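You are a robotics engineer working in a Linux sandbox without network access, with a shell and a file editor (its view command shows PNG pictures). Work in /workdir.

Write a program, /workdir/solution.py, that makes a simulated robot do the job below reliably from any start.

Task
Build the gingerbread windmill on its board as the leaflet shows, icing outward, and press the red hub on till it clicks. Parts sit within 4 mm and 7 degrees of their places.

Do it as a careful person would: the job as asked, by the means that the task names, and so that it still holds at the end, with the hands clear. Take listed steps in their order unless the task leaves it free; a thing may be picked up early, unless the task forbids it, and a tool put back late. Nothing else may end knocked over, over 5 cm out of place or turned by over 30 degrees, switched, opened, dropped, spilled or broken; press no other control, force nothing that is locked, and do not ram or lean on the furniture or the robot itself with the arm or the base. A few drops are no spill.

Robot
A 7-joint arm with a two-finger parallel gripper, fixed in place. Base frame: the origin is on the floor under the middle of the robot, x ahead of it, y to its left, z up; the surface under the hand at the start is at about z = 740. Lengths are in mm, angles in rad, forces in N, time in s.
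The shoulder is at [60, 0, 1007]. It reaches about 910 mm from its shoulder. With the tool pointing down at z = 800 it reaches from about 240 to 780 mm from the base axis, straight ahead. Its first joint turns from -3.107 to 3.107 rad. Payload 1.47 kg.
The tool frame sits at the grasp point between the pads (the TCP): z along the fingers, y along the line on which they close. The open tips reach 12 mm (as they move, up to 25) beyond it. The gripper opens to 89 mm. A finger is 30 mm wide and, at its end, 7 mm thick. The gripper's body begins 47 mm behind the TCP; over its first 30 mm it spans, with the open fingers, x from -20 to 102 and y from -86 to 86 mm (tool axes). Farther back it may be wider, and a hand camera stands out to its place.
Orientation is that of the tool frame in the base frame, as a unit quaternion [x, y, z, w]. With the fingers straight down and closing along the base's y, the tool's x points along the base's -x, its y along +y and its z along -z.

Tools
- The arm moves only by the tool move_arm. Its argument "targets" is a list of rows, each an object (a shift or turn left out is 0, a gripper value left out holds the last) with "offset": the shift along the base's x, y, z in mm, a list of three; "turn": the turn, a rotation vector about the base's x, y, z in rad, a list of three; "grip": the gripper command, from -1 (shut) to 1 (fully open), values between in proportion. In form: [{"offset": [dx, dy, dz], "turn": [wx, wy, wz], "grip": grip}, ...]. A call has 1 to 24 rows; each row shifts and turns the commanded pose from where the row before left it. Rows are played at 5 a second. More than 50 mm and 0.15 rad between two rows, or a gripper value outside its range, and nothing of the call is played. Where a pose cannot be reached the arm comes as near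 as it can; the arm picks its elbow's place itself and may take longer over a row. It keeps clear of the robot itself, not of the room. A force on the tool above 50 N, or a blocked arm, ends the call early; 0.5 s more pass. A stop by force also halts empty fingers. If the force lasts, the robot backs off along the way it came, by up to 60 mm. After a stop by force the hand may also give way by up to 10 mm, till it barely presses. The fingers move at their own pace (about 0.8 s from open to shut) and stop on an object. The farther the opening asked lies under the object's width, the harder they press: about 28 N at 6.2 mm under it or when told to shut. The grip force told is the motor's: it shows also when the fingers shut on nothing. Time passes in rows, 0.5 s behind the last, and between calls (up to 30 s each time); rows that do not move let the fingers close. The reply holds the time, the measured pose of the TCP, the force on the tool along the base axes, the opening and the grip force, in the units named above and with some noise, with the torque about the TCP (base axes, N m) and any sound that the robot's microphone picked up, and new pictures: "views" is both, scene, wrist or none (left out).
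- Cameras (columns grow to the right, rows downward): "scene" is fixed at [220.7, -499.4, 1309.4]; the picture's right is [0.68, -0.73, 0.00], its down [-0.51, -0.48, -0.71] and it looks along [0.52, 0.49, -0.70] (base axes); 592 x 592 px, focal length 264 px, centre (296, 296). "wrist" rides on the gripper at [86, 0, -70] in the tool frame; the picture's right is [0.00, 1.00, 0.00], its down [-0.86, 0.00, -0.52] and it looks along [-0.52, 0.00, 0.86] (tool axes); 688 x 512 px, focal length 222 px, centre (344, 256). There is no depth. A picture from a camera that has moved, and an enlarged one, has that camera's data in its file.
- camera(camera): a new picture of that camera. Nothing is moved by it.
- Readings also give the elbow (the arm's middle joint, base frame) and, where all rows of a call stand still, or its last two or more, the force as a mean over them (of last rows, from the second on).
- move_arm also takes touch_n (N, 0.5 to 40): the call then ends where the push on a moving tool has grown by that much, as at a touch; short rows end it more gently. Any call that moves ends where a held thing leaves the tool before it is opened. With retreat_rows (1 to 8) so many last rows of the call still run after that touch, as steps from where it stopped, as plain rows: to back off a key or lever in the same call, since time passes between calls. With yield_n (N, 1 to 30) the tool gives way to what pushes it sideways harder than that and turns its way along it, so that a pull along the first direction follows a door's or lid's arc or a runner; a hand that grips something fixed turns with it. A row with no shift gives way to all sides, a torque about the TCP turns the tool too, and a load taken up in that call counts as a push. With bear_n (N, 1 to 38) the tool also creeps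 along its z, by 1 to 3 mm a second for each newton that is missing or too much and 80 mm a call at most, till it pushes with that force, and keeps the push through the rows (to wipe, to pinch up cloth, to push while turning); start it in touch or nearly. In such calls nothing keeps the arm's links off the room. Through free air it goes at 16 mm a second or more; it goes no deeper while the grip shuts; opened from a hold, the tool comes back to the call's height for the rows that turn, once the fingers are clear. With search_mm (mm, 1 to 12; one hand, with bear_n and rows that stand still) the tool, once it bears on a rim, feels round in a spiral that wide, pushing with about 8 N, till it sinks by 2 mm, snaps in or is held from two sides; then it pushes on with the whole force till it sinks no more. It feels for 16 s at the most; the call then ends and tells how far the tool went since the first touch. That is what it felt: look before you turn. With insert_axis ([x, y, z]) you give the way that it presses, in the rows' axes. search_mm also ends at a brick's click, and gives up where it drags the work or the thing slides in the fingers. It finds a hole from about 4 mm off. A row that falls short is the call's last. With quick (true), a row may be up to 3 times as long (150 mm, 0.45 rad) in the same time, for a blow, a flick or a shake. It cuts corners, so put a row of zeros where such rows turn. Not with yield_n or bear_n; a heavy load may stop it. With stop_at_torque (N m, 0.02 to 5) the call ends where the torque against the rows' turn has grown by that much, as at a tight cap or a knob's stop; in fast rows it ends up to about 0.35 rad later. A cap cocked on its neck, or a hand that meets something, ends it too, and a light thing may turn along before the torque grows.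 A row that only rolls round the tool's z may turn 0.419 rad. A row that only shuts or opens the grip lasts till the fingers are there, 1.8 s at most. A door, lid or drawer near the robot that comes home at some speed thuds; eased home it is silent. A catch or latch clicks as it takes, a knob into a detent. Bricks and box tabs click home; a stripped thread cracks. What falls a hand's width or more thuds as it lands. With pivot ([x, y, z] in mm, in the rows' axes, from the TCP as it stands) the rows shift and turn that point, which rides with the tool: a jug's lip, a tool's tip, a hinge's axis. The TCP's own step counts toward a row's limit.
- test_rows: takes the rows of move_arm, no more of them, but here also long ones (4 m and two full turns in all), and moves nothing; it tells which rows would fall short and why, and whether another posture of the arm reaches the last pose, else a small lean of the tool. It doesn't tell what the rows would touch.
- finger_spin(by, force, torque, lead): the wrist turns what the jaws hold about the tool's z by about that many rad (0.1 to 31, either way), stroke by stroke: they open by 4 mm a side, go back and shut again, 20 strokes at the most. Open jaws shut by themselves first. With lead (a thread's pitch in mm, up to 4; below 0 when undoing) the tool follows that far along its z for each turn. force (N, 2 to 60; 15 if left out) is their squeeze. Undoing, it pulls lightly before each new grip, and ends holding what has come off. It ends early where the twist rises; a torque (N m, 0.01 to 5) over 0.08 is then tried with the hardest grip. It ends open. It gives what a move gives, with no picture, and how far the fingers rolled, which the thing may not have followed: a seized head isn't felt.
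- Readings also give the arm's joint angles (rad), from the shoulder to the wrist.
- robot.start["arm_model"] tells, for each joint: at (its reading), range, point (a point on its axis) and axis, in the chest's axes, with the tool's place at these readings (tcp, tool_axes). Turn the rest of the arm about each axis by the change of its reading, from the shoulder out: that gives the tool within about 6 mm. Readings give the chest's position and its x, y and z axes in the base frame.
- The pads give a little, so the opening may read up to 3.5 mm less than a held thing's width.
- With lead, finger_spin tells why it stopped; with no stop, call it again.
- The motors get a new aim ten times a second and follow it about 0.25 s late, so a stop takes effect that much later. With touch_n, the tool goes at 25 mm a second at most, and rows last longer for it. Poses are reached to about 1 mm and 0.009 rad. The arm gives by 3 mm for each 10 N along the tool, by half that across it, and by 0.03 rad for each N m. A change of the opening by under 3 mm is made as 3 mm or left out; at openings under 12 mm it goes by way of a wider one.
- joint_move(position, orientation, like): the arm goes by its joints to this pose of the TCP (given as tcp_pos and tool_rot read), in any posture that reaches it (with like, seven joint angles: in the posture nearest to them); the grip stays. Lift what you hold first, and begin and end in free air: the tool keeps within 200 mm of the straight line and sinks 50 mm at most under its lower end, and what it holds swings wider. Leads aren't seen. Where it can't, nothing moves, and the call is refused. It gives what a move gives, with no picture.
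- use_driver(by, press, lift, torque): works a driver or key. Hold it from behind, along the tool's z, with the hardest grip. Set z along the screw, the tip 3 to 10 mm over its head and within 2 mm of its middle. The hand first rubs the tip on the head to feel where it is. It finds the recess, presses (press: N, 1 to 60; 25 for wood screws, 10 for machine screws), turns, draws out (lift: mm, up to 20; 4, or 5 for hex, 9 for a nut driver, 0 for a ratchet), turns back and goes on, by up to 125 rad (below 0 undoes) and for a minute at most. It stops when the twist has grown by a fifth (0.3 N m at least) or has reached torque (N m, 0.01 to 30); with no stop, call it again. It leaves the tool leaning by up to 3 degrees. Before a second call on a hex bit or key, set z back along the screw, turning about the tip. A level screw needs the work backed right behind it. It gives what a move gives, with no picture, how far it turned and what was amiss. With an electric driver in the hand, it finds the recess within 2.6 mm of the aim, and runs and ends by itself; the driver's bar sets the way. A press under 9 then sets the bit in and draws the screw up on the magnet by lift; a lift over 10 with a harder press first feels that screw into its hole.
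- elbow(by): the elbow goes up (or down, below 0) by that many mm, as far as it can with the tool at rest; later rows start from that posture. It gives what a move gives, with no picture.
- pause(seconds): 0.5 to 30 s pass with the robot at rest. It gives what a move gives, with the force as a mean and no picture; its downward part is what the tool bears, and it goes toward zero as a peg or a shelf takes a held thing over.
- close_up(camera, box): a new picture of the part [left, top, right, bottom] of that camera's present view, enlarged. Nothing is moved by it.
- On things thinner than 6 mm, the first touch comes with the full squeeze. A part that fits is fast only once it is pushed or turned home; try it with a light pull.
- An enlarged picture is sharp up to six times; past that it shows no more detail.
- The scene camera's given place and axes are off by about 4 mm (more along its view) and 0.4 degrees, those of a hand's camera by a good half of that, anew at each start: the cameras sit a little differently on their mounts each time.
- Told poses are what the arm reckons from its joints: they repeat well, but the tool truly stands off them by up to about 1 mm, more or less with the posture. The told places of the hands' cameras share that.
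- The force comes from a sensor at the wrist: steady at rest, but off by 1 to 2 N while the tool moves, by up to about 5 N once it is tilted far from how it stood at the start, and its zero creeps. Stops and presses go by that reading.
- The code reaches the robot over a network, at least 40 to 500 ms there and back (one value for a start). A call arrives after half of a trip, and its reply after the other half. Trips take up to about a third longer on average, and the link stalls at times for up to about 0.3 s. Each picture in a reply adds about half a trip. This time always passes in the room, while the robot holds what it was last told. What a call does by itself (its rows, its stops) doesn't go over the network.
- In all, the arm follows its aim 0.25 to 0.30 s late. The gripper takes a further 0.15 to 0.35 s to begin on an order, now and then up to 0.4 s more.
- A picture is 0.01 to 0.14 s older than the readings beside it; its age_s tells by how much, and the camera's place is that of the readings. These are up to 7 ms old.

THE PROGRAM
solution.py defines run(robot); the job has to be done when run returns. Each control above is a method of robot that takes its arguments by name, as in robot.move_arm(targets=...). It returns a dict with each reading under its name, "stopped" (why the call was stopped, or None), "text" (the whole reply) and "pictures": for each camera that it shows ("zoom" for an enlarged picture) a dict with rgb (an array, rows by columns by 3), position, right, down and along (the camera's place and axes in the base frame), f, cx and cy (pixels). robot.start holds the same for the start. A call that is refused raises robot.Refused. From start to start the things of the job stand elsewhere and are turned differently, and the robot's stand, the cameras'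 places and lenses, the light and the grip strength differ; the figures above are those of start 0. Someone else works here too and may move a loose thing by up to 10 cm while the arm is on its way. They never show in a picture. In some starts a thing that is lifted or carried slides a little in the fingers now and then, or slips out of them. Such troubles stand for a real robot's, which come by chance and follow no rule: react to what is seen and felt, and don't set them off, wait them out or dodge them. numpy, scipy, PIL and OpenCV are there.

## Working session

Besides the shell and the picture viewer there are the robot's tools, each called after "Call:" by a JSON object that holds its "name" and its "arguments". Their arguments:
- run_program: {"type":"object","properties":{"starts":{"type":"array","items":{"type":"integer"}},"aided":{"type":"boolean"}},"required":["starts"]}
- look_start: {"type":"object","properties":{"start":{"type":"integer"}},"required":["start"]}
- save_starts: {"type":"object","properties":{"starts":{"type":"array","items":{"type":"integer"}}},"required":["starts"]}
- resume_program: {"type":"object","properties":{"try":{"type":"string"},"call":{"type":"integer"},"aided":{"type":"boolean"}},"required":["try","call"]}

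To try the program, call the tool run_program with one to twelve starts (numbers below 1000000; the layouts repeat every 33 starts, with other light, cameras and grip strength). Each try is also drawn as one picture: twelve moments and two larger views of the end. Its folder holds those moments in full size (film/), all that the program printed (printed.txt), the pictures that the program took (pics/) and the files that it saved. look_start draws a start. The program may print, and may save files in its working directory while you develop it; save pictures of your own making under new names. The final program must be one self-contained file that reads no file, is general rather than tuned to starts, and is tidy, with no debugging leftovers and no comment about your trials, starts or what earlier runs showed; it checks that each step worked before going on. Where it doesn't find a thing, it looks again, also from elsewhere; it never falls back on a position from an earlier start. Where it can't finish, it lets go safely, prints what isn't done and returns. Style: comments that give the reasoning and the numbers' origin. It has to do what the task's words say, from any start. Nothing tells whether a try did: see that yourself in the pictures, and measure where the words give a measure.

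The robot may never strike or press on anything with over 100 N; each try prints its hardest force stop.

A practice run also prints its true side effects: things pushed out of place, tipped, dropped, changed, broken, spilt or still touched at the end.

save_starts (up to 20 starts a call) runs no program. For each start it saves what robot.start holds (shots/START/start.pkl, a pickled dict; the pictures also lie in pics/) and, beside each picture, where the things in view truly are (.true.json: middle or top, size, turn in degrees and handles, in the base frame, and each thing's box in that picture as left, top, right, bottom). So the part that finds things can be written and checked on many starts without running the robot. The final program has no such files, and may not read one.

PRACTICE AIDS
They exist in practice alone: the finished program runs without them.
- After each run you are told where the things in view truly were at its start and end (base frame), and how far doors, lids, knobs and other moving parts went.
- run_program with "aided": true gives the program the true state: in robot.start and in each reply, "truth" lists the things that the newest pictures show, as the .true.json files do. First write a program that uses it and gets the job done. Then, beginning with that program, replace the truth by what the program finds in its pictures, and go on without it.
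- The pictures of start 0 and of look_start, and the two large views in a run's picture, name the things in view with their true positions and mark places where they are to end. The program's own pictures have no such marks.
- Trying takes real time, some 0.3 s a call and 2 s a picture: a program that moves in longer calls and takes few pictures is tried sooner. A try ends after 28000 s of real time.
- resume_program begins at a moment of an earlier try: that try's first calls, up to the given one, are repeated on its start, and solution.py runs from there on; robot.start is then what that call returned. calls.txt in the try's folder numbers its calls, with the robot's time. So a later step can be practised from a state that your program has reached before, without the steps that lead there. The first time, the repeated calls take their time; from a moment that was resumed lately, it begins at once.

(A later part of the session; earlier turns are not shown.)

```bash
cd /workdir && ls && wc -l src/*.py
```

```text
a.txt
b.txt
cal0.pkl
dev2.py
devh.py
diag.txt
e1.py
ed.py
fake.py
leaflets.pkl
lib.py
m.png
m2.png
mk.py
mk2.py
mont.py
o_034_start11_27.jpg
o_035_start20_23.jpg
o_035_start9_26.jpg
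off.py
old
pics
rf.py
runs
s1.py
s2.py
s3.py
s4.py
s5.py
s6.py
s7.py
s7_.py
s8.py
shots
sm.py
solution.py
src
src_v4
src_v6
st.py
start0
t1.py
t10.py
t11.py
t12.py
t13.py
t14.py
t15.py
t16.py
t17.py
t18.py
t19.py
t2.py
t20.py
t21.py
t22.py
t23.py
t24.py
t25.py
t26.py
t27.py
t28.py
t29.py
t3.py
t30.py
t31.py
t32.py
t33.py
t4.py
t5.py
t6.py
t7.py
t8.py
t9.py
t9a.txt
tl.py
v
vis.py
    84 src/a_math.py
    97 src/b_solid.py
    20 src/c_tint.py
   300 src/d_vision.py
   193 src/e_kit.py
   144 src/f_arm.py
   278 src/g_rig.py
   219 src/h_find.py
   193 src/i_grasp.py
   247 src/j_survey.py
    84 src/k_seats.py
   532 src/l_job.py
    20 src/m_run.py
  2411 total
```

```bash
cd /workdir && cat src/l_job.py src/m_run.py
```

```text
# ------------------------------------------------------------------- the job

FIRM = spread((0.7, 0.3, 0.7), (0.4, 0.5, 0.4))     # how well a part's pose between the pads is known when taken
SLID = spread((4, 0.5, 4), (0.6, 5, 0.6))           # and should it have slid between them


class Job:
    def __init__(self, robot):
        self.rig = Rig(robot)
        self.survey = Survey(self.rig)
        self.built = {}         # the part in each filled seat
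        self.slid = np.eye(4)   # how the robot itself has moved the board
        self.taken = None       # where the hold was when the part in the fingers was taken

    @property
    def board(self):
        return self.survey.board

    def seat_pose(self, seat):
        """Where a seat is now: the parts have some play, and the seat goes with those that it lies on."""
        if not seat.anchors:
            return (seat.tray or self.board).at() @ seat.pose
        drawn = np.vstack([apply(SEATS[a].pose, contacts(seat.name, a)) for a in seat.anchors])
        real = np.vstack([apply(self.built[a].at(), contacts(seat.name, a)) for a in seat.anchors])
        turn = Rotation.align_vectors(real - real.mean(0), drawn - drawn.mean(0))[0]
        return pose(real.mean(0), turn.as_rotvec()) @ shifted(seat.pose, -drawn.mean(0))

    def way_out(self, seat):
        return self.seat_pose(seat)[:3, :3] @ seat.pose[:3, :3].T @ unit(seat.out)

    def misfit(self, seat, part):
        """How far a part is off its place, as a share of the 4 mm and 7 degrees that are allowed."""
        at, shares = inv(self.board.at()) @ part.at(), []
        for twin in twins(seat.kind):
            off = inv(seat.pose @ twin) @ at
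            axis = AXES.get(seat.kind)
            angle = np.linalg.norm(turn_of(off)) if axis is None else np.arccos(min(off[axis, axis], 1))
            shares.append(max(np.linalg.norm(apply(off, part.solid.middle) - part.solid.middle) / 4, angle / (7 * DEG)))
        return min(shares)

    def rests(self, part):
        """Free places on the trays, where a part can wait to be taken in another way."""
        others = self.rig.cloud([part, self.board] + self.survey.trays)
        for tray, packing in zip(self.survey.trays, PACKING):
            for place, height in resting_places(packing, part.name):
                if clearance(part.solid, tray.at() @ place, others) > 5:
                    yield Seat("rest", part.name, place, height * EZ, [], tray)

    # Choosing what to do

    def pick_end(self, part, at=None):
        at, out = part.at() if at is None else at, 30 * EZ
        for seat in SEATS.values():     # a part that sits amiss comes out the way that it went in
            depth = np.linalg.norm(seat.out)
            if seat.kind == part.name and gap(self.board.at() @ seat.pose, at)[0] < min(depth, 55) + 15:
                out = self.way_out(seat) * (depth + STANDOFF)
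        turns = twins(part.name) if part.name in AXES else [np.eye(4)]
        return End(self.rig, [Berth(0, at @ turn, out) for turn in turns], [part])

    def drop_end(self, seat, part=None):
        at, out = self.seat_pose(seat), self.way_out(seat) * (np.linalg.norm(seat.out) + STANDOFF)
        alike = twins(seat.kind)[:1 if seat.name == "bare spot" else None]
        offsets = [(0, twin) for twin in alike] if seat.tray else releases(seat.kind)
        return End(self.rig, [Berth(cost, at @ offset, out, offset) for cost, offset in offsets], [part])

    def by_way_of_a_rest(self, part, grasps, pick, drop):
        """The first carry of two, with the cost of both."""
        middle, options = (pick.berths[0].pose + drop.berths[0].pose) / 2, []
        for rest in sorted(self.rests(part), key=lambda r: np.linalg.norm((self.seat_pose(r) - middle)[:3, 3])):
            first = plan(grasps, pick, self.drop_end(rest, part))
            second = plan(grasps_of(part.name), self.pick_end(part, self.seat_pose(rest)), drop) if first.grasp else first
            options.append((first.cost + second.cost, part, rest, first))
            if options[-1][0] < 2.5 + grasps[0].cost:
                break
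        return options

    def by_way_of_a_bare_spot(self, part, grasps, pick):
        """A carry that lays a part down on the bare third of the first tray, flat and with its top toward the robot."""
        solid, tray, spots = part.solid, self.survey.trays[0], []
        others, lying = self.rig.cloud([part, tray, self.board]), part.at() @ pose(solid.middle)
        hinge = unit(np.cross(lying[:3, 1 if part.name in GROOVES else 2], EZ) + 1e-3 * EX)
        for x, yaw, lean in itertools.product((0, -75, 75), range(0, 360, 45), range(-75, 76, 25)):
            place = inv(tray.at()) @ pose(turn=EZ * yaw * DEG) @ pose(turn=hinge * lean * DEG) @ lying @ pose(-solid.middle)
            points = apply(place, solid.cloud)
            y = min(-105 - points[:, 1].mean(), -60 - points[:, 1].max())
            place = shifted(place, (x - points[:, 0].mean(), y, -points[:, 2].min()))
            at = tray.at() @ place
            worth = at[:3, 2] @ self.rig.inward(at) + (2 * abs(at[2, 1]) if part.name in GROOVES else at[2, 2])
            if clearance(solid, at, others) > 5:
                spots.append((worth, Seat("bare spot", part.name, place, 10 * EZ, [], tray)))
        for _, spot in sorted(spots, key=lambda s: -s[0]):
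            if (way := plan(grasps[:48], pick, self.drop_end(spot, part))).grasp:
                return [(way.cost + 50, part, spot, way)]
        return []

    def by_leaning(self, part, seat, drop):
        """A groove lets a biscuit lean by 5 degrees, so jaws that open wider can tip one toward the robot as they shut."""
        at, leans = part.at(), [pose(turn=EX * side * 4 * DEG) for side in (1, -1)]
        pick = End(self.rig, [Berth(0, at @ lean, 30 * (at @ lean)[:3, 2], lean) for lean in leans], [part])
        grasps = pick.serving([grasp._replace(gape=grasp.width + 24) for grasp in grasps_of(part.name)])
        direct = plan(grasps, pick, drop)
        return [(direct.cost, part, seat, direct)] if direct.grasp or not grasps else self.by_way_of_a_rest(part, grasps, pick, drop)

    def detours(self, part, seat, pick, drop):
        """Ways for a part that cannot be brought to its seat by a usual grasp."""
        kind = part.name
        if kind in GROOVES and part not in self.survey.astray:
            if options := [option for option in self.by_leaning(part, seat, drop) if np.isfinite(option[0])]:
                return options
        cradled = kind == "hub" and part not in self.survey.astray
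        grasps = pick.serving(hub_end_grasps() if cradled else grasps_of(kind) + grasps_of(kind, True) + edge_grasps(kind))
        if not grasps:
            return []
        options = self.by_way_of_a_rest(part, grasps, pick, drop)
        if kind in RIMS:
            direct = plan(grasps, pick, drop)
            options.append((direct.cost + 0.5, part, seat, direct))
        return [o for o in options if np.isfinite(o[0])] or self.by_way_of_a_bare_spot(part, grasps, pick)

    def loose(self, kind):
        return [part for part in self.survey.parts if part.name == kind and part not in self.built.values()]

    def choose(self, seats):
        """The farther seat comes first, since the hand leans in from the robot's side; with it the part that
        leaves an easy second one. A part that lies amiss on the board goes before all, to its nearest seat."""
        seats = sorted(seats, key=lambda seat: -gap(self.seat_pose(seat), pose(self.rig.arm.shoulder))[0])
        kind = seats[0].kind
        parts = self.loose(kind)
        if amiss := [part for part in parts if part.parent is self.board][:1]:
            parts, seats = amiss, [min(seats, key=lambda seat: gap(self.seat_pose(seat), amiss[0].at())[0])]
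        picks, drops = [self.pick_end(part) for part in parts], [self.drop_end(seat, *amiss) for seat in seats]
        options = []
        for k, part in enumerate(parts):
            if kind == "hub" and abs(part.at()[2, 3] - TRAY_TOP - RESTING["hub"][0]) < 2:
                continue        # the posts of its cradle leave only its two ends to the fingers
            first = plan(grasps_of(kind), picks[k], drops[0])
            second = plan(grasps_of(kind), picks[1 - k], drops[1]).cost if len(parts) == len(seats) == 2 else 0
            options.append((first.cost + min(second, 50), part, seats[0], first))
        if not any(np.isfinite(option[0]) for option in options):
            if not plan(grasps_of(kind), drops[0], drops[0]).grasp:
                raise OutOfReach(seats[0])
            options = [option for part, pick in zip(parts, picks) for option in self.detours(part, seats[0], pick, drops[0])]
        best = min(options, key=lambda o: o[0], default=(np.inf,))
        if not np.isfinite(best[0]):
            raise Trouble(f"the arm has no way to bring the {seats[0].name} to its place")
        return best[1:]

    # Taking a part

    def aim_at(self, part):
        """Fit a part, and all else on its tray, from just above the grasp. Tells whether it was there."""
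        rig, base = self.rig, part.parent
        middle = apply(part.at(), part.solid.middle)
        view = rig.picture(apply(part.at(), part.solid.corners) + 50 * np.sign(apply(part.at(), part.solid.corners) - middle))
        if part in self.survey.astray:
            upward = np.abs(part.at()[2, :3])
            fit = rig.fit([view], [part], {part: spread(3 - 2.3 * upward, 0.5 + 3 * upward)})
        else:
            fit = rig.fit([view], self.survey.riders(base),
                          {base: spread((2, 2, 1), (0.1, 0.1, 0.4)), part: spread((0.7, 0.4, 0.2), (0.2, 0.1, 0.4))})
        return fit.shows(part) and not (part.name == "hub" and self.survey.turn_hole(part, [view]))

    def reach_round(self, grasp, goal):
        """Bring the open jaws round the part. Fingers that land beside their slots try again to either side."""
        rig = self.rig
        for aside in (0, 0.9, -0.9, 1.8, -1.8) if grasp.gape < grasp.width + 3 else (0,):
            there = goal @ pose(EY * aside)
            rig.glide((there @ pose(-EZ * (grasp.depth + 3)), 6))
            rig.glide((there @ pose(-EZ * 3), min(3, grasp.depth / 5)), (there, 1.5), touch_n=3.5)
            if gap(rig.tool, there)[0] < 2.5:
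                return True
        return False

    def close_on(self, grasp, least):
        """Shut the jaws, and tell whether they hold something.

        Jaws that come from afar strike soft things too hard, so a gentle grip comes in the smallest steps
        that they make, of just over 3 mm. It is tightened till it presses with the least force asked for.
        """
        rig = self.rig
        if not grasp.shut:
            # The full grip (28 N) would dent a biscuit by up to 2 mm; 4.5 mm under its thickness gives half of that.
            rig.jaws(2.5 if grasp.width == 2 * HALF else 0)
            return grasp.width - 3.5 < rig.opening < grasp.width + 1.5
        for opening in np.arange(grasp.shut + 3.2, rig.opening - 3, 3.2)[::-1]:
            rig.jaws(opening)
        for shut in grasp.shut - np.array([0, 0.5, 1.0]):
            rig.jaws(shut)
            if rig.squeeze() > least:
                return True
            rig.jaws(shut + 3.2)
        return False

    def take(self, part, grasp, stance):
        rig, berth = self.rig, stance.berth
        part.place = part.place @ inv(part.at()) @ berth.pose @ inv(berth.offset)
        rig.jaws(grasp.gape)
        rig.travel(backed(berth.pose @ grasp.pose, grasp), stance.q)
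        if not self.aim_at(part):
            raise Trouble(f"the {part.name} is not as it was seen")
        goal = part.at() @ berth.offset @ grasp.pose
        if not self.reach_round(grasp, goal):
            self.back_off(grasp)
            raise Trouble(f"the fingers met something on their way to the {part.name}")
        if not self.close_on(grasp, 0.5 if part.name == "sack" else 2.5):
            self.back_off(grasp)
            raise Trouble(f"the jaws have missed the {part.name}")
        if grasp.width == 2 * HALF:     # the pictures show even a slight dent, and would take it for distance
            part.solid = SOLIDS[part.name].thinned(min(rig.opening / grasp.width, 0.97))
        # The pads centre and square the part; what is left of the miss lies in their plane.
        miss = twist(inv(rig.tool) @ goal) * (1, 0, 1, 0, 1, 0)
        rig.hold.place = pose(EZ * (reach_of_tips(grasp.width) - 8))
        part.place, part.parent = inv(rig.hold.place) @ pose(miss[:3], miss[3:]) @ inv(grasp.pose), rig.hold
        rig.held, rig.held_opening, self.taken = part, rig.opening, rig.hold.place
        if not rig.glide((shifted(rig.tool, berth.out), 4), touch_n=8):
            rig.glide((goal, 4), touch_n=3)
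            self.back_off(grasp)
            raise Trouble(f"the {part.name} does not come out")

    def back_off(self, grasp):
        """Let go of what is held, and draw the fingers back from round it."""
        if self.rig.held:
            self.rig.let_go()
        self.rig.jaws(grasp.gape)
        self.rig.glide((backed(self.rig.tool, grasp), 5))

    # Setting it down

    def observe(self, seat, part, play=0.6, whole=False, bold=False):
        """Fit a part, held or set down, and all round its seat. Tells whether the part was made out.

        Each camera shows the part and the seat in one picture, so the arm's own errors drop out.
        """
        rig, base = self.rig, seat.tray or self.board
        both = np.vstack([apply(at, part.solid.corners) for at in (part.at(rig.tool), self.seat_pose(seat))])
        area = np.vstack([both + way for way in np.r_[np.eye(3), -np.eye(3)] * 35])
        views = [rig.picture(None if whole else area), rig.picture(area, rig.scene)]
        if whole and not self.survey.board_stays(views[0]):
            raise Moved("the board is not where it was")
        others = [t for t in rig.things if t.parent is base and t is not part]
        free = {base: spread((1.2, 1.2, 0.7), (0.1, 0.1, 0.3)), rig.scene: spread(1, 0.05)}
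        if not seat.tray:
            anchors = [self.built[a] for a in seat.anchors]
            free.update({t: spread((play, play, 0.2), 0.7 * play) if t in anchors else spread(0.3, 0.25) for t in others})
        mover = rig.hold if part is rig.held else part
        before = {body: body.place for body in [mover, *free]}
        fit = rig.fit(views, [part, base] + others, {**free, mover: FIRM if part is rig.held else spread(1, 1)})
        if not seat.tray and fit.support[base] < 0.4:
            for body, place in before.items():
                body.place = place
            raise Moved("the board is not where it was")
        return self.cast_about(views, part, mover, before[mover], fit, bold)

    def cast_about(self, views, part, mover, expected, fit, bold):
        """Try poses farther off, which have to explain clearly more of the contour than the fit at hand.

        The icing repeats every 11 to 13 mm, so a held part is tried at every 8 mm that it may have slid down.
< truncated lines 259-263 >
...spread(4, 5), [(0, 0)]
        if part is rig.held:
            doubt, guesses = SLID, [(slid, 0) for slid in (0, 8, 16, 24)] + [(0, a) for a in (20, -20, 45, -45, 70, -70)]
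        down = unit(-mover.at(rig.tool)[2, :3] * (1, 0, 1) + 1e-3 * EZ)
        for slid, swung in guesses:
            if (slid and fit.support[part] > 0.85) or (swung and fit.support[part] > 0.55):
                break
            mover.place = expected @ pose(down * slid, EY * swung * DEG)
            for _ in range(2):
                wide = rig.fit(views, [part], {mover: doubt})
            if wide.merit(part) > fit.merit(part) + 5 + 0.02 * fit.length[part]:
                fit, best = wide, mover.place
        found, sure = fit.support[part] > 0.45, bold or fit.spread[mover][:3].max() < 0.8
        mover.place = (best if sure else near) if found else expected
        return found and (sure or gap(near, best)[0] < 2)

    def present(self, seat):
        """Hold the part up over its seat, turned so that the scene camera sees much of it, and fit it there."""
        rig, part = self.rig, self.rig.held
        over = shifted(rig.tool, self.seat_pose(seat)[:3, 3] - part.at(rig.tool)[:3, 3])
        tools = np.array([shifted(over, EZ * lift + rig.inward(over) * near) @ pose(turn=over[2, :3] * turn * DEG)
                          for lift, near in ((70, 0), (130, 0), (200, 0), (130, 100), (200, 200))
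                          for turn in (0, 30, -30, 60, -60, 90, -90)])
        q, strain = rig.arm.postures(tools)
        shown = np.array([rig.shown(T, p) if np.isfinite(s) and rig.free([T], 25) else 0
                          for T, p, s in zip(tools, q, strain)])
        rig.visit(tools[[k for k in np.argsort(-shown) if shown[k] > 0.6 * shown.max()]], 25)
        if not self.observe(seat, part, bold=True) and rig.squeeze() < 0.4:
            raise Dropped(f"the {rig.let_go().name} is no longer in the fingers")

    def advance(self, goal, way, start):
        """Bring the held part along a way to a goal, from `start` mm before it. Tells how far it falls short.

        A push from above is borne by the board; one from the side tips the house at some 2 N.
        """
        rig, part = self.rig, self.rig.held
        touch, end = (3, -1) if way[2] > 0.5 else (1.5, 0.3)
        ahead = part.solid.cloud @ goal[:3, :3].T @ way
        tip = part.solid.cloud[ahead < ahead.min() + 1].mean(0)
        stages, stalled = [*np.linspace(start, 2, 2 + int(start / 20)), end], np.inf
        while stages:
            # The arm leaves small turns undone, so each stage steers the part's leading end and not the tool.
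            miss = apply(goal, tip) + way * stages[0] - apply(part.at(rig.tool), tip)
            through = rig.glide((shifted(rig.tool, miss), 1.5 if stages[1:] else 0.7), touch_n=touch)
            left = (apply(part.at(rig.tool), tip) - apply(goal, tip)) @ way
            if through:
                stages.pop(0)
            elif left < 1.5 or left > stalled - 1:
                break
            else:
                stalled = left
        return left

    def insert(self, seat, grasp, stance, wary):
        """One attempt at bringing the held part into a seat. Tells whether it got there."""
        rig, part = self.rig, self.rig.held

        def check(whole=False):
            seen = self.observe(seat, part, whole=whole)
            slid = np.linalg.norm(apply(part.at(grasp.pose), part.solid.corners) - part.solid.corners, axis=1).max()
            if slid > 5 or (wary and not seen):
                raise Slid(f"the {part.name} may have slid in the fingers")

        rig.travel(shifted(stance.berth.pose, stance.berth.out) @ grasp.pose, stance.q, lambda: check(not seat.tray))
        check()
        goal, way = self.seat_pose(seat) @ stance.berth.offset, self.way_out(seat)
        depth = np.linalg.norm(seat.out)
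        before = shifted(goal, way * (depth + 6)) @ inv(part.at(np.eye(4)))
        rig.glide((before, 3))
        if self.advance(goal, way, depth + 2) < 2:
            return True
        rig.glide((shifted(before, way * (STANDOFF - 6)), 3))
        return False

    def reconsider(self, seats, grasp):
        """The first of the seats that the part can go into the way it is held now, with that grasp and a stance."""
        part = self.rig.held
        body = apply(part.at(np.eye(4)), part.solid.cloud)
        top = body[np.abs(body[:, 0]) < 20, 2].min(initial=0)
        grasp = grasp._replace(pose=inv(part.at(np.eye(4))), depth=reach_of_tips(grasp.width) - top)
        for seat in seats:
            drop = self.drop_end(seat, part)
            drop.reach([grasp])
            if drop.stance(grasp).berth:
                return seat, grasp, drop.stance(grasp)
        raise Trouble(f"the {part.name} sits too badly in the fingers to be set down")

    def put(self, seat, grasp, stance):
        """Set the held part into a seat; if it will not go in, into a rest, to be taken anew."""
        part = self.rig.held
        for attempt in range(8):
            try:
                if attempt:
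                    self.present(seat)
                    seat, grasp, stance = self.reconsider([seat] * (attempt != 4) + [*self.rests(part)], grasp)
                if self.insert(seat, grasp, stance, wary=attempt == 0):
                    break
            except Moved:
                self.survey.follow_board()
            except (NoWay, Slid) as trouble:
                print(f"Trying again: {trouble}")
                if isinstance(trouble, NoWay):
                    self.rig.failed.append(stance.berth.pose @ grasp.pose)
        else:
            raise Trouble(f"the {part.name} does not go into any place")
        self.back_off(grasp)
        base = seat.tray or self.board
        part.place, part.parent = inv(base.at()) @ self.seat_pose(seat), base
        if seat.name != "bare spot":
            self.survey.astray.discard(part)
        if not self.observe(seat, part) or not (seat.tray or self.misfit(seat, part) < 1):
            raise Trouble(f"the {part.name} is not seen where it was set down")

    def press_hub(self):
        """The house stands loose and tips at some 2 N, so the jaws pinch hub and front gable together instead.

        The tips stop 1 mm above the axle, where the front finger still has 5 mm of the hub's face.
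        """
        rig = self.rig
        axle, hub, gable = (self.built[name] for name in ("axle", "hub", "front gable"))
        seat = SEATS["hub"]._replace(anchors=["axle", "sail"] + GABLES)

        def astride(height, side):
            front, back = apply(hub.at(), -16 * EY), apply(gable.at(), (0, HALF, RIDGE))
            ends = apply(inv(axle.at()), [front, back])[:, 1]
            across = np.cross(axle.at()[:3, 1], EZ) * side
            return frame(apply(axle.at(), EY * ends.mean()) + EZ * (height + reach_of_tips(54)), across, -EZ)

        for _ in range(4):
            rig.jaws(56 + PLAY)
            if not rig.visit([astride(45, side) for side in (1, -1)], margin=3):
                raise Trouble("the arm cannot get over the hub")
            side = min((1, -1), key=lambda s: gap(rig.tool, astride(45, s))[1])
            try:
                self.observe(seat, hub)
                rig.glide((astride(36, side), 4))
                if rig.glide((astride(6, side), 3), touch_n=3):
                    rig.jaws(0)
                rig.jaws(56 + PLAY)
                rig.glide((astride(45, side), 5))
                self.observe(seat, hub, play=1.2)
            except Moved:
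                self.survey.follow_board()
            if self.clicked():
                return
        raise Trouble("the hub has not clicked")

    def clicked(self):
        return any("snap" in sound or "click" in sound for sound in self.rig.sounds)

    # Moving the board

    def better_place(self, seat):
        """A place for the board that brings a seat in reach; at 45 mm and 15 degrees it is not yet out of place."""
        rig, board, options = self.rig, self.board, []
        now, home, others = board.place, board.place @ inv(self.slid), rig.cloud(self.survey.riders(board))
        for way, turn in itertools.product(np.arange(8) * np.pi / 4, (0, 15, -15)):
            board.place = shifted(home, 45 * level(heading(rig.inward(home)) + way)) @ pose(turn=EZ * turn * DEG)
            if all(clearance(board.solid, between(now, board.place, share), others) > 2 for share in (0.4, 0.7, 1)):
                drop = self.drop_end(seat)
                cost = plan(grasps_of(seat.kind), drop, drop).cost
                options.append((cost + 0.03 * abs(turn) - np.cos(way), board.place))
        board.place = now
        cost, place = min(options, key=lambda o: o[0], default=(np.inf, None))
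        if not np.isfinite(cost):
            raise Trouble(f"the arm cannot get at the place of the {seat.name}")
        return place

    def slide_board(self, seat):
        """Pinch the empty rails of a fence, 16.3 mm across and 7 mm high, and slide the board by them."""
        rig, board = self.rig, self.board
        step, end = inv(board.place) @ self.better_place(seat), End(rig, [Berth(0, board.place, 0 * EZ)], [board])
        way = plan([grasp for name in FENCES if name not in self.built for grasp in shallow_grasps(
            shifted(SEATS[name].pose, 7.3 * EZ), 16.3, 16.3 + PLAY, (0, 15, -15, 30, -30), 0)], end, end)
        if not way.grasp:
            raise Trouble("the fingers find no hold on the board")
        rig.jaws(way.grasp.gape)
        rig.travel(backed(board.place @ way.grasp.pose, way.grasp), way.pick.q)
        if self.survey.board_stays(rig.picture()) and self.reach_round(way.grasp, board.place @ way.grasp.pose):
            rig.jaws(0)
            start = rig.tool
            rig.glide((board.place @ step @ inv(board.place) @ start, 2), touch_n=25)
            step = inv(board.place) @ rig.tool @ inv(start) @ board.place
            step = pose(step[:3, 3] * (1, 1, 0), turn_of(step) * EZ)
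            board.place, self.slid = board.place @ step, self.slid @ step
        self.back_off(way.grasp)
        self.survey.follow_board()

    # The whole job

    def carry(self, seats):
        """Bring one part toward one of the seats. Whatever goes wrong, the part is found again and its pose known."""
        rig = self.rig
        try:
            part, seat, way = self.choose(seats)
        except OutOfReach as trouble:
            return self.slide_board(*trouble.args)
        rested = part.at()
        try:
            self.take(part, way.grasp, way.pick)
            self.put(seat, way.grasp, way.drop)
        except Trouble as trouble:
            if rig.held:
                raise
            print(f"Trying again: {trouble}")
            if not isinstance(trouble, (Dropped, Moved)):
                rig.failed.append(way.pick.berth.pose @ way.grasp.pose)
            if isinstance(trouble, NoWay):
                return
            if isinstance(trouble, Dropped):
                self.back_off(way.grasp)
            if isinstance(trouble, Moved):
                self.survey.follow_board()
            last, part.place, part.parent = part.at(), rested, None
            self.survey.locate(part, apply(last, part.solid.middle), [rested, last, self.seat_pose(seat)])
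        for seat in seats:
            if self.misfit(seat, part) < 1:
                self.built[seat.name] = part

    def gather_sacks(self, count):
        """The sacks stand or lie anywhere and were seen from afar at best, so each gets a close look."""
        while len(self.loose("sack")) < count:
            self.survey.add(Body("sack", SOLIDS["sack"], pose(self.board.at()[:3, 3] - 100 * EZ)))
        for sack in self.loose("sack"):
            self.survey.locate(sack, sack.at()[:3, 3])

    def build(self):
        for step in STEPS:
            for attempt in itertools.count():
                seats = [seat for seat in step if seat.name not in self.built]
                if not seats:
                    break
                if attempt == 6 * len(step):
                    raise Trouble(f"the {seats[0].name} does not stay in its place")
                if attempt == 0 and seats[0].kind == "sack":
                    self.gather_sacks(len(seats))
                self.carry(seats)
            if step[0].kind == "hub" and not self.clicked():
                self.press_hub()

    def inspect(self):
        """A last look from all sides. Tells which parts are off their places, and frees those that can be set anew."""
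        rig, board, amiss = self.rig, self.board, []
        views = self.survey.look_round(board.at()[:3, 3], 170)
        if not self.survey.board_stays(views[0]):
            self.survey.follow_board()
            views = self.survey.look_round(board.at()[:3, 3], 170)
        rig.fit(views, self.survey.riders(board), {board: spread((2, 2, 1), (0.1, 0.1, 0.5)), rig.scene: spread(1, 0.05)})
        for name, part in list(self.built.items()):
            fit = rig.fit(views, [part], {part: spread(1, 1)})
            gone = fit.length[part] > 100 and fit.support[part] < 0.3 and fit.cover[part] < 0.5
            if gone or self.misfit(SEATS[name], part) > 1:
                amiss.append(name)
                if part.name in ("stick", "point", "fence", "sack"):    # nothing rests on these
                    self.survey.locate(part, apply(part.at(), part.solid.middle), [part.at()])
                    if self.misfit(SEATS[name], part) > 1:
                        del self.built[name]
        return amiss

    def withdraw(self):
        """Lower what is still held onto a tray till it touches, let go, and take the hand up out of the way."""
        rig = self.rig
        if part := rig.held:
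            middle = apply(part.at(rig.tool), part.solid.middle)
            rig.visit([shifted(rig.tool, apply(tray.at(), (x, 0, height)) - middle)
                       for height in (150, 220) for tray in self.survey.trays for x in (-100, 0, 100)])
            rig.glide((shifted(rig.tool, -400 * EZ), 5), touch_n=2)
            rig.let_go()
            rig.jaws(rig.opening + 2 * PLAY)
        rig.follow(rig.perches(rig.tool, rig.q, rig.cloud()[::3])[1:4])


def run(robot):
    job, amiss = Job(robot), []
    try:
        job.survey.begin()
        for _ in range(3):
            job.build()
            amiss = job.inspect()
            if len(job.built) == len(SEATS):
                break
    except (Trouble, robot.Refused) as trouble:
        print(f"Giving up: {trouble}")
    try:
        job.withdraw()
    except (Trouble, robot.Refused) as trouble:
        print(f"The hand could not be taken clear: {trouble}")
    undone = [f"{name} not in its place" for name in SEATS if name in amiss or name not in job.built]
    undone += [] if job.clicked() else ["hub not clicked on"]
    print("Not done: " + ", ".join(undone) if undone else "The windmill is built, and the hub has clicked.")
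```

```bash
cd /workdir && sed -n 255,266p src/l_job.py && cat src/i_grasp.py src/k_seats.py
```

```text
    def cast_about(self, views, part, mover, expected, fit, bold):
        """Try poses farther off, which have to explain clearly more of the contour than the fit at hand.

        The icing repeats every 11 to 13 mm, so a held part is tried at every 8 mm that it may have slid down.
        Seen only edge-on, a part fits anywhere along the line of sight; such a pose is a reason to look
        again, and is believed only if `bold`.
        """
        rig, near, best = self.rig, mover.place, mover.place
        doubt, guesses = spread(4, 5), [(0, 0)]
        if part is rig.held:
            doubt, guesses = SLID, [(slid, 0) for slid in (0, 8, 16, 24)] + [(0, a) for a in (20, -20, 45, -45, 70, -70)]
        down = unit(-mover.at(rig.tool)[2, :3] * (1, 0, 1) + 1e-3 * EZ)

# ------------------------------------------------------- choosing the grasps

# pose: the tool in the part's frame; width: of the part between the pads; gape: of the jaws as they come and go;
# depth: how far the tips pass the part's top; shut: the opening that is asked for, 0 for a full grip.
Grasp = collections.namedtuple("Grasp", "cost pose width gape depth shut", defaults=[0])
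# A way to take a part or to set it down: its pose then, the shift that frees it from its rack or seat,
# and how that pose lies to the one in which it rests.
Berth = collections.namedtuple("Berth", "cost pose out offset", defaults=[np.eye(4)])
Stance = collections.namedtuple("Stance", "cost berth q")
Plan = collections.namedtuple("Plan", "cost grasp pick drop")

PLAY = 10           # the jaws stand this much wider than the part when they come and go
STANDOFF = 12       # free way left before a part or a seat, for the last look
ACROSS = pose(turn=EZ * np.pi / 2)


def pinches(solid, contact, width, plane, tilts, depths, step):
    """Grasps that close along y of `plane`, on `contact` points that lie in its x and z.

    The tool comes from above, tilted within that plane. A grasp is better the more of the contact
    the pads cover, the shorter the lever of the part's weight, and the more upright the tool.
    """
    found = []
    palm = [a[10:] for a in hand_boxes(round(width))]
    for tilt, side in itertools.product(tilts, (1, -1)):
        base = plane @ pose(turn=EY * tilt * DEG) @ frame((0, 0, 0), side * EX, -EZ)
        across, _, along = apply(inv(base), contact).T
        body = apply(inv(base), solid.cloud[::2])
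        for x, depth in itertools.product(np.arange(-90, 91, step), depths):
            strip = np.abs(across - x) < 14
            if not strip.any():
                continue
            tip = along[strip].min() + depth
            tcp = np.array([x, 0, tip - reach_of_tips(width)])
            covered = strip & (along < tip - 1)
            if covered.any() and box_distance(*palm, body - tcp) > 5:
                lever = np.linalg.norm((contact[covered].mean(0) - contact.mean(0))[:2])
                off_centre = across[covered].mean() - x
                # The camera sees the part's foot better when the tilt brings the camera down.
                cost = (0.5 * (tilt / 45) ** 2 + 0.3 * (lever / 50) ** 2 + 0.3 * (off_centre / 10) ** 2
                        + 0.004 * max(-side * tilt, 0))
                top = body[np.abs(body[:, 0] - x) < 20, 2].min()
                found.append((covered.sum(), cost, base @ pose(tcp), tip - top))
    most = max(f[0] for f in found)
    return sorted((Grasp(cost + 1.5 * (1 - n / most) ** 2, T, width, width + PLAY, depth)
                   for n, cost, T, depth in found if n > 0.18 * most), key=lambda g: g.cost)


@functools.lru_cache(maxsize=None)
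def face_points(solid):
    """Points all over the middle plane of a biscuit."""
    loops = [np.float32(loop[:, [0, 2]]) for loop in next(f for f in solid.faces if f[1][1] < -0.99)[0]]
    grid = patch(*np.c_[solid.low, solid.high][[0, 2]], step=2)[:, :2]
    return np.array([(x, 0, z) for x, z in grid if sum(cv2.pointPolygonTest(p, (x, z), False) > 0 for p in loops) == 1])


@functools.lru_cache(maxsize=None)
def grasps_of(kind, all_round=False):
    """Biscuits are taken by their faces, round parts across their axis: from above, or else from all other sides."""
    solid, others = SOLIDS[kind], range(75, 286, 15)
    if kind == "sack":
        # Marzipan keeps a dent from 7 N on. It gives 1 mm for each newton, and a sack weighs a sixth of that.
        return [grasp._replace(shut=26.9) for grasp in pinches(
            solid, np.linspace(3 * EZ, 20 * EZ, 18), 28, FLAT, others[:5] if all_round else range(0, 61, 10), (7, 10, 13, 16), 5)]
    if kind in ("axle", "hub", "stick"):
        ends, width, depths = dict(axle=((-COLLAR, 0), 24, (8, 13)), hub=((-15, 0), 24, (9, 14)),
                                   stick=((-50, 50), 16, (3.5, 5, 8)))[kind]
        tilts = (-90, -70, -55, 55, 70, 90) if all_round else range(-40, 41, 10)
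        return pinches(solid, np.linspace(*ends, 30)[:, None] * EY, width, ACROSS, tilts, depths, 15 if kind == "stick" else 3)
    if all_round:
        return pinches(solid, face_points(solid), 2 * HALF, FLAT, others, (14, 24), 20)
    return pinches(solid, face_points(solid), 2 * HALF, FLAT, range(-60, 61, 15), (14, 19, 24, 30), 10)


def hub_end_grasps():
    disc = patch((-12, 12), (-12, 12), step=1.5)[:, [0, 2, 1]]
    disc = disc[np.linalg.norm(disc, axis=1) < 11] - 8 * EY
    return pinches(SOLIDS["hub"], disc, 16, pose(-8 * EY), [0], (9, 10), 30)


# Where two edges of a biscuit face away from each other: their middle (x, z), their slope and how far apart they are.
# Walls and gables are too wide for the jaws, so there the fingers go into the two slots, next to their roots.
RIMS = dict(wall=[(0, 59, 0, 63.5)], gable=[(0, 40.5, 0, 59.5)],
            roof=[(x, 37, 90, 74) for x in (0, -20, 20)], fork=[(0, 30, 0, 54), (0, 52, 0, 40)],
            point=[(0, 30, 0, 54), (0, 52, 0, 40)], fence=[(0, 18, 0, 66), (0, 27, 0, 66), (9, 21.5, 90, 43)],
            sail=[(r * np.sin(a * DEG), r * np.cos(a * DEG), a, 28) for a in (45, 135, 225, 315) for r in (38, 55)])


def shallow_grasps(plane, width, gape, tilts, cost):
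    """Grasps that reach 6 mm under the origin of a plane; leaning pads get there with a corner only."""
    for side, tilt in itertools.product((1, -1), np.radians(tilts)):
        corner = (2 * (np.tan(tilt) - 1 / np.tan(tilt)) if tilt else 0, 0, -6)     # centres the pads' triangle
        tool = plane @ pose(corner, EY * tilt) @ frame((-15 * np.sign(tilt), 0, reach_of_tips(width)), side * EX, -EZ)
        yield Grasp(cost + 0.2 * tilt ** 2, tool, width, gape, 6 / np.cos(tilt))


def edge_grasps(kind):
    """Grasps for a biscuit that lies flat, on either face.

    Edge to edge it is soft, and keeps a dent from 7 N on; asking for 1.7 mm less than its width gives 4 N.
    """
    found, slotted = [], kind in ("wall", "gable")
    for (x, z, slope, width), face in itertools.product(RIMS.get(kind, ()), (EY, -EY)):
        plane = pose((x, 0, z), EY * slope * DEG) @ frame(face * HALF, EZ, face)
        lever = np.linalg.norm((x, 0, z) - face_points(SOLIDS[kind]).mean(0))
        tilts = [side * tilt for tilt in (15, 30, 45, 60)[slotted:] for side in (1, -1)]
        found += [grasp._replace(shut=width - 1.7) for grasp in shallow_grasps(
            plane, width, width + (2 * (SLOT - HALF) if slotted else PLAY), tilts, 1 + 0.5 * (lever / 20) ** 2)]
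    return found


def backed(tool, grasp):
    """The tool drawn back along its fingers till they are clear of the part."""
    return tool @ pose(-EZ * (grasp.depth + STANDOFF))


class End:
    """One end of a carry. Tells how well each grasp serves there, and keeps what it has worked out."""

    def __init__(self, rig, berths, but):
        self.rig, self.berths, self.reachable, self.best = rig, berths, {}, {}
        cloud = rig.cloud(but)
        distance = np.linalg.norm(cloud - berths[0].pose[:3, 3], axis=1)
        self.coarse = cloud[::4]
        self.near = np.vstack([cloud[distance < 130], self.coarse[(distance[::4] >= 130) & (distance[::4] < 400)]])

    def reach(self, grasps):
        """Find the berths at which the arm can come, go and free the part, the easiest first."""
        grasps, arm = [g for g in grasps if id(g) not in self.reachable], self.rig.arm
        pairs = list(itertools.product(grasps, self.berths))
        if not pairs:
            return
        tools = np.array([berth.pose @ grasp.pose for grasp, berth in pairs])
        q, cost = arm.postures(tools)
        for others in ([backed(T, grasp) for T, (grasp, _) in zip(tools, pairs)],
                       [shifted(T, berth.out) for T, (_, berth) in zip(tools, pairs)]):
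            alive = np.flatnonzero(np.isfinite(cost))
            if len(alive):
                there, reached = arm.follow(np.array(others)[alive], q[alive])
                steady = reached & (np.abs(there - q[alive]).max(1) < 1)
                cost[alive] = np.where(steady, np.maximum(cost[alive], arm.strain(there)), np.inf)
        found = [Stance(c + berth.cost, berth, posture) for c, (_, berth), posture in zip(cost, pairs, q)]
        for k, grasp in enumerate(grasps):
            self.reachable[id(grasp)] = sorted(found[k * len(self.berths):][:len(self.berths)], key=lambda s: s.cost)

    def least(self, grasp):
        return self.reachable[id(grasp)][0].cost

    def stance(self, grasp):
        """The cheapest stance once tight places and past failures are paid for; it costs infinity if there is none."""
        if id(grasp) not in self.best:
            best = Stance(np.inf, None, None)
            for stance in self.reachable[id(grasp)]:
                if stance.cost >= best.cost:
                    break
                room = self.room(grasp, stance.berth)
                cost = stance.cost + 0.8 * (1 - room / 6) ** 2 + 2 * self.rig.failures(stance.berth.pose @ grasp.pose)
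                if room >= 0.7 and cost < best.cost and self.rig.arm_room(stance.q[None], self.coarse) > 12:
                    best = stance._replace(cost=cost)
            self.best[id(grasp)] = best
        return self.best[id(grasp)]

    def serving(self, grasps):
        """Those of the grasps that can be used here, the best first."""
        self.reach(grasps)
        return sorted((g for g in grasps if self.stance(g).berth), key=lambda g: g.cost)

    def room(self, grasp, berth):
        tool, room = berth.pose @ grasp.pose, 6
        for T, opening in ([(tool, grasp.gape), (tool, grasp.width)]
                           + [(between(tool, backed(tool, grasp), s), grasp.gape) for s in (0.5, 1)]
                           + [(shifted(tool, berth.out * s), grasp.width) for s in (0.3, 0.6, 1)]):
            room = self.rig.hand_room(T, opening, self.near, enough=room)
            if room < 0.7:
                break
        return room


def plan(grasps, pick, drop):
    """The cheapest grasp that serves at both ends; the plan costs infinity if there is none."""
    best = Plan(np.inf, None, None, None)
    for first in range(0, len(grasps), 12):
        # Savings of under 0.3 are not worth a longer search.
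        batch = [g for g in grasps[first:first + 12] if g.cost < best.cost - 0.3]
        pick.reach(batch)
        drop.reach(batch)
        for grasp in batch:
            if grasp.cost + pick.least(grasp) + drop.least(grasp) < best.cost:
                if grasp.cost + pick.least(grasp) + drop.stance(grasp).cost < best.cost:
                    here, there = pick.stance(grasp), drop.stance(grasp)
                    best = min(best, Plan(grasp.cost + here.cost + there.cost, grasp, here, there), key=lambda p: p.cost)
    return best

# ------------------------------------------------------- what the leaflet shows

# pose: of the part on the board (or on a tray); out: the shift that frees it; anchors: the parts that it goes onto.
Seat = collections.namedtuple("Seat", "name kind pose out anchors tray", defaults=[None])


def pair_of(kind, make, out, anchors=()):
    """The seats of a left and a right part; `make` gives the pose for the side's sign along the board's x."""
    return [Seat(f"{side} {kind}", kind, make(sign), out, [a.replace("*", side) for a in anchors])
            for side, sign in (("left", -1), ("right", 1))]


def roof_pose(sign):
    """A roof lies on the gables' 45 degree slopes, with its eave in their notches at (56.2, 98.2)."""
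    return frame((sign * 56.2, 30, 98.2), sign * EY, (-sign, 0, 1)) @ pose(-HALF * EY)


WALLS, GABLES, FENCES = ["left wall", "right wall"], ["front gable", "back gable"], ["left fence", "right fence"]
STEPS = [
    pair_of("wall", lambda s: pose((34 * s, 30, 0), EZ * s * np.pi / 2), 7 * EZ),
    [Seat("front gable", "gable", pose((0, -6, 0)), 100 * EZ, WALLS),
     Seat("back gable", "gable", pose((0, 66, 0), EZ * np.pi), 100 * EZ, WALLS)],
    [Seat("axle", "axle", pose((0, -9.5, RIDGE)), -86 * EY, GABLES)],
    [Seat("sail", "sail", pose((0, -10.2 - COLLAR - HALF, RIDGE)), -(PIN - COLLAR) * EY, ["axle"])],
    [Seat("hub", "hub", pose((0, -10.5 - STUB, RIDGE)), -(PIN - STUB) * EY, ["axle"])],
    pair_of("roof", roof_pose, 8 * EZ, GABLES),
    [Seat("stick", "stick", pose((0, 30, 158.3)), 6 * EZ, GABLES)],
    pair_of("fork", lambda s: pose((108 * s, 45, 0)), 7 * EZ),
    pair_of("point", lambda s: pose((108 * s, 45, 0), EZ * np.pi / 2), 72 * EZ, ["* fork"]),
    pair_of("fence", lambda s: pose((103 * s, -75, 0)), 7 * EZ),
    pair_of("sack", lambda s: pose((30 * s, -82, 0)), 5 * EZ)]
SEATS = {seat.name: seat for step in STEPS for seat in step}


def resting_places(packing, kind):
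    """Poses in which a tray can take a part, and how high the part has to be lifted out of each."""
    if kind == "sack":      # two lanes between the grooves are bare on either tray
        return [(pose((x, y, 0)), 3) for x in (-110, 0, 110) for y in (0, 85)]
    if kind in ("axle", "stick"):
        return [(rack_pose(packing, kind), 14)] if kind in packing else []
    places = []
    for groove, way in itertools.product(sorted(set(packing) & set(GROOVES)), (0, np.pi)):
        spot, (half, height) = pose((*packing[groove], 0), EZ * way), GROOVES[groove]
        if kind == "hub":       # it lies on the edges of the two rails
            places.append((spot @ pose(EZ * (height + np.sqrt(12 ** 2 - SLOT ** 2)), EZ * np.pi / 2) @ pose(8 * EY), 3))
        elif GROOVES[kind][1] >= height and (kind != "sail" or groove == "sail"):
            places.append((spot @ pose(EZ * RESTING.get(kind, (0,))[0]), height))
    return places


def twins(kind):
    """Turns after which a part looks the same (some of them, where it is round)."""
    flips = [np.eye(4), pose(turn=EZ * np.pi)]
    quarters = [pose(turn=EY * k * np.pi / 2) for k in range(4)]
    rolls = [pose(turn=EY * a * DEG) for a in (0, 20, -20, 40, -40)]
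    return dict(fork=flips, point=flips, fence=flips, axle=quarters, hub=rolls, roof=[np.eye(4), pose(74 * EZ, EY * np.pi)],
                sail=[a @ b for a in quarters for b in flips], stick=[a @ b for a in rolls[:3] for b in flips],
                sack=[pose(turn=EZ * a * DEG) for a in range(0, 360, 30)]).get(kind, flips[:1])


def righted(kind, place, toward):
    """Of the poses in which a part looks the same, that with its z axis most upward, or else toward the robot."""
    turns = [pose(turn=EY * a * DEG) for a in range(0, 360, 5)] if AXES.get(kind) == 1 else twins(kind)
    return max((place @ turn for turn in turns), key=lambda T: T[:3, 2] @ (EZ + 0.2 * toward))


def releases(kind):
    """Where, seen from its seat, a part may be let go, and what that costs."""
    if kind == "roof":
        # A finger is under the roof, so it is set into the notches steeper and falls the last bit.
        return [(0.6 * (a / 20) ** 2, pose((0, HALF, 2 * HALF * np.sin(a * DEG)), EX * a * DEG) @ pose(-HALF * EY))
                for a in (4, 10, 15, 20, 25, 30, 36)]
    lifts = (0, 2, 4) if kind in ("stick", "point") else (0,)
    return [(0.08 * lift, pose(EZ * lift) @ twin) for lift in lifts for twin in twins(kind)]


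@functools.lru_cache(maxsize=None)
def contacts(name, anchor):
    """The points of an anchor, in its own frame, that a seated part touches or nearly so."""
    seat, other = SEATS[name], SEATS[anchor]
    part = apply(inv(other.pose) @ seat.pose, SOLIDS[seat.kind].cloud)
    points = SOLIDS[other.kind].cloud
    return points[np.argsort(cKDTree(part).query(points)[0])[:40]]
```

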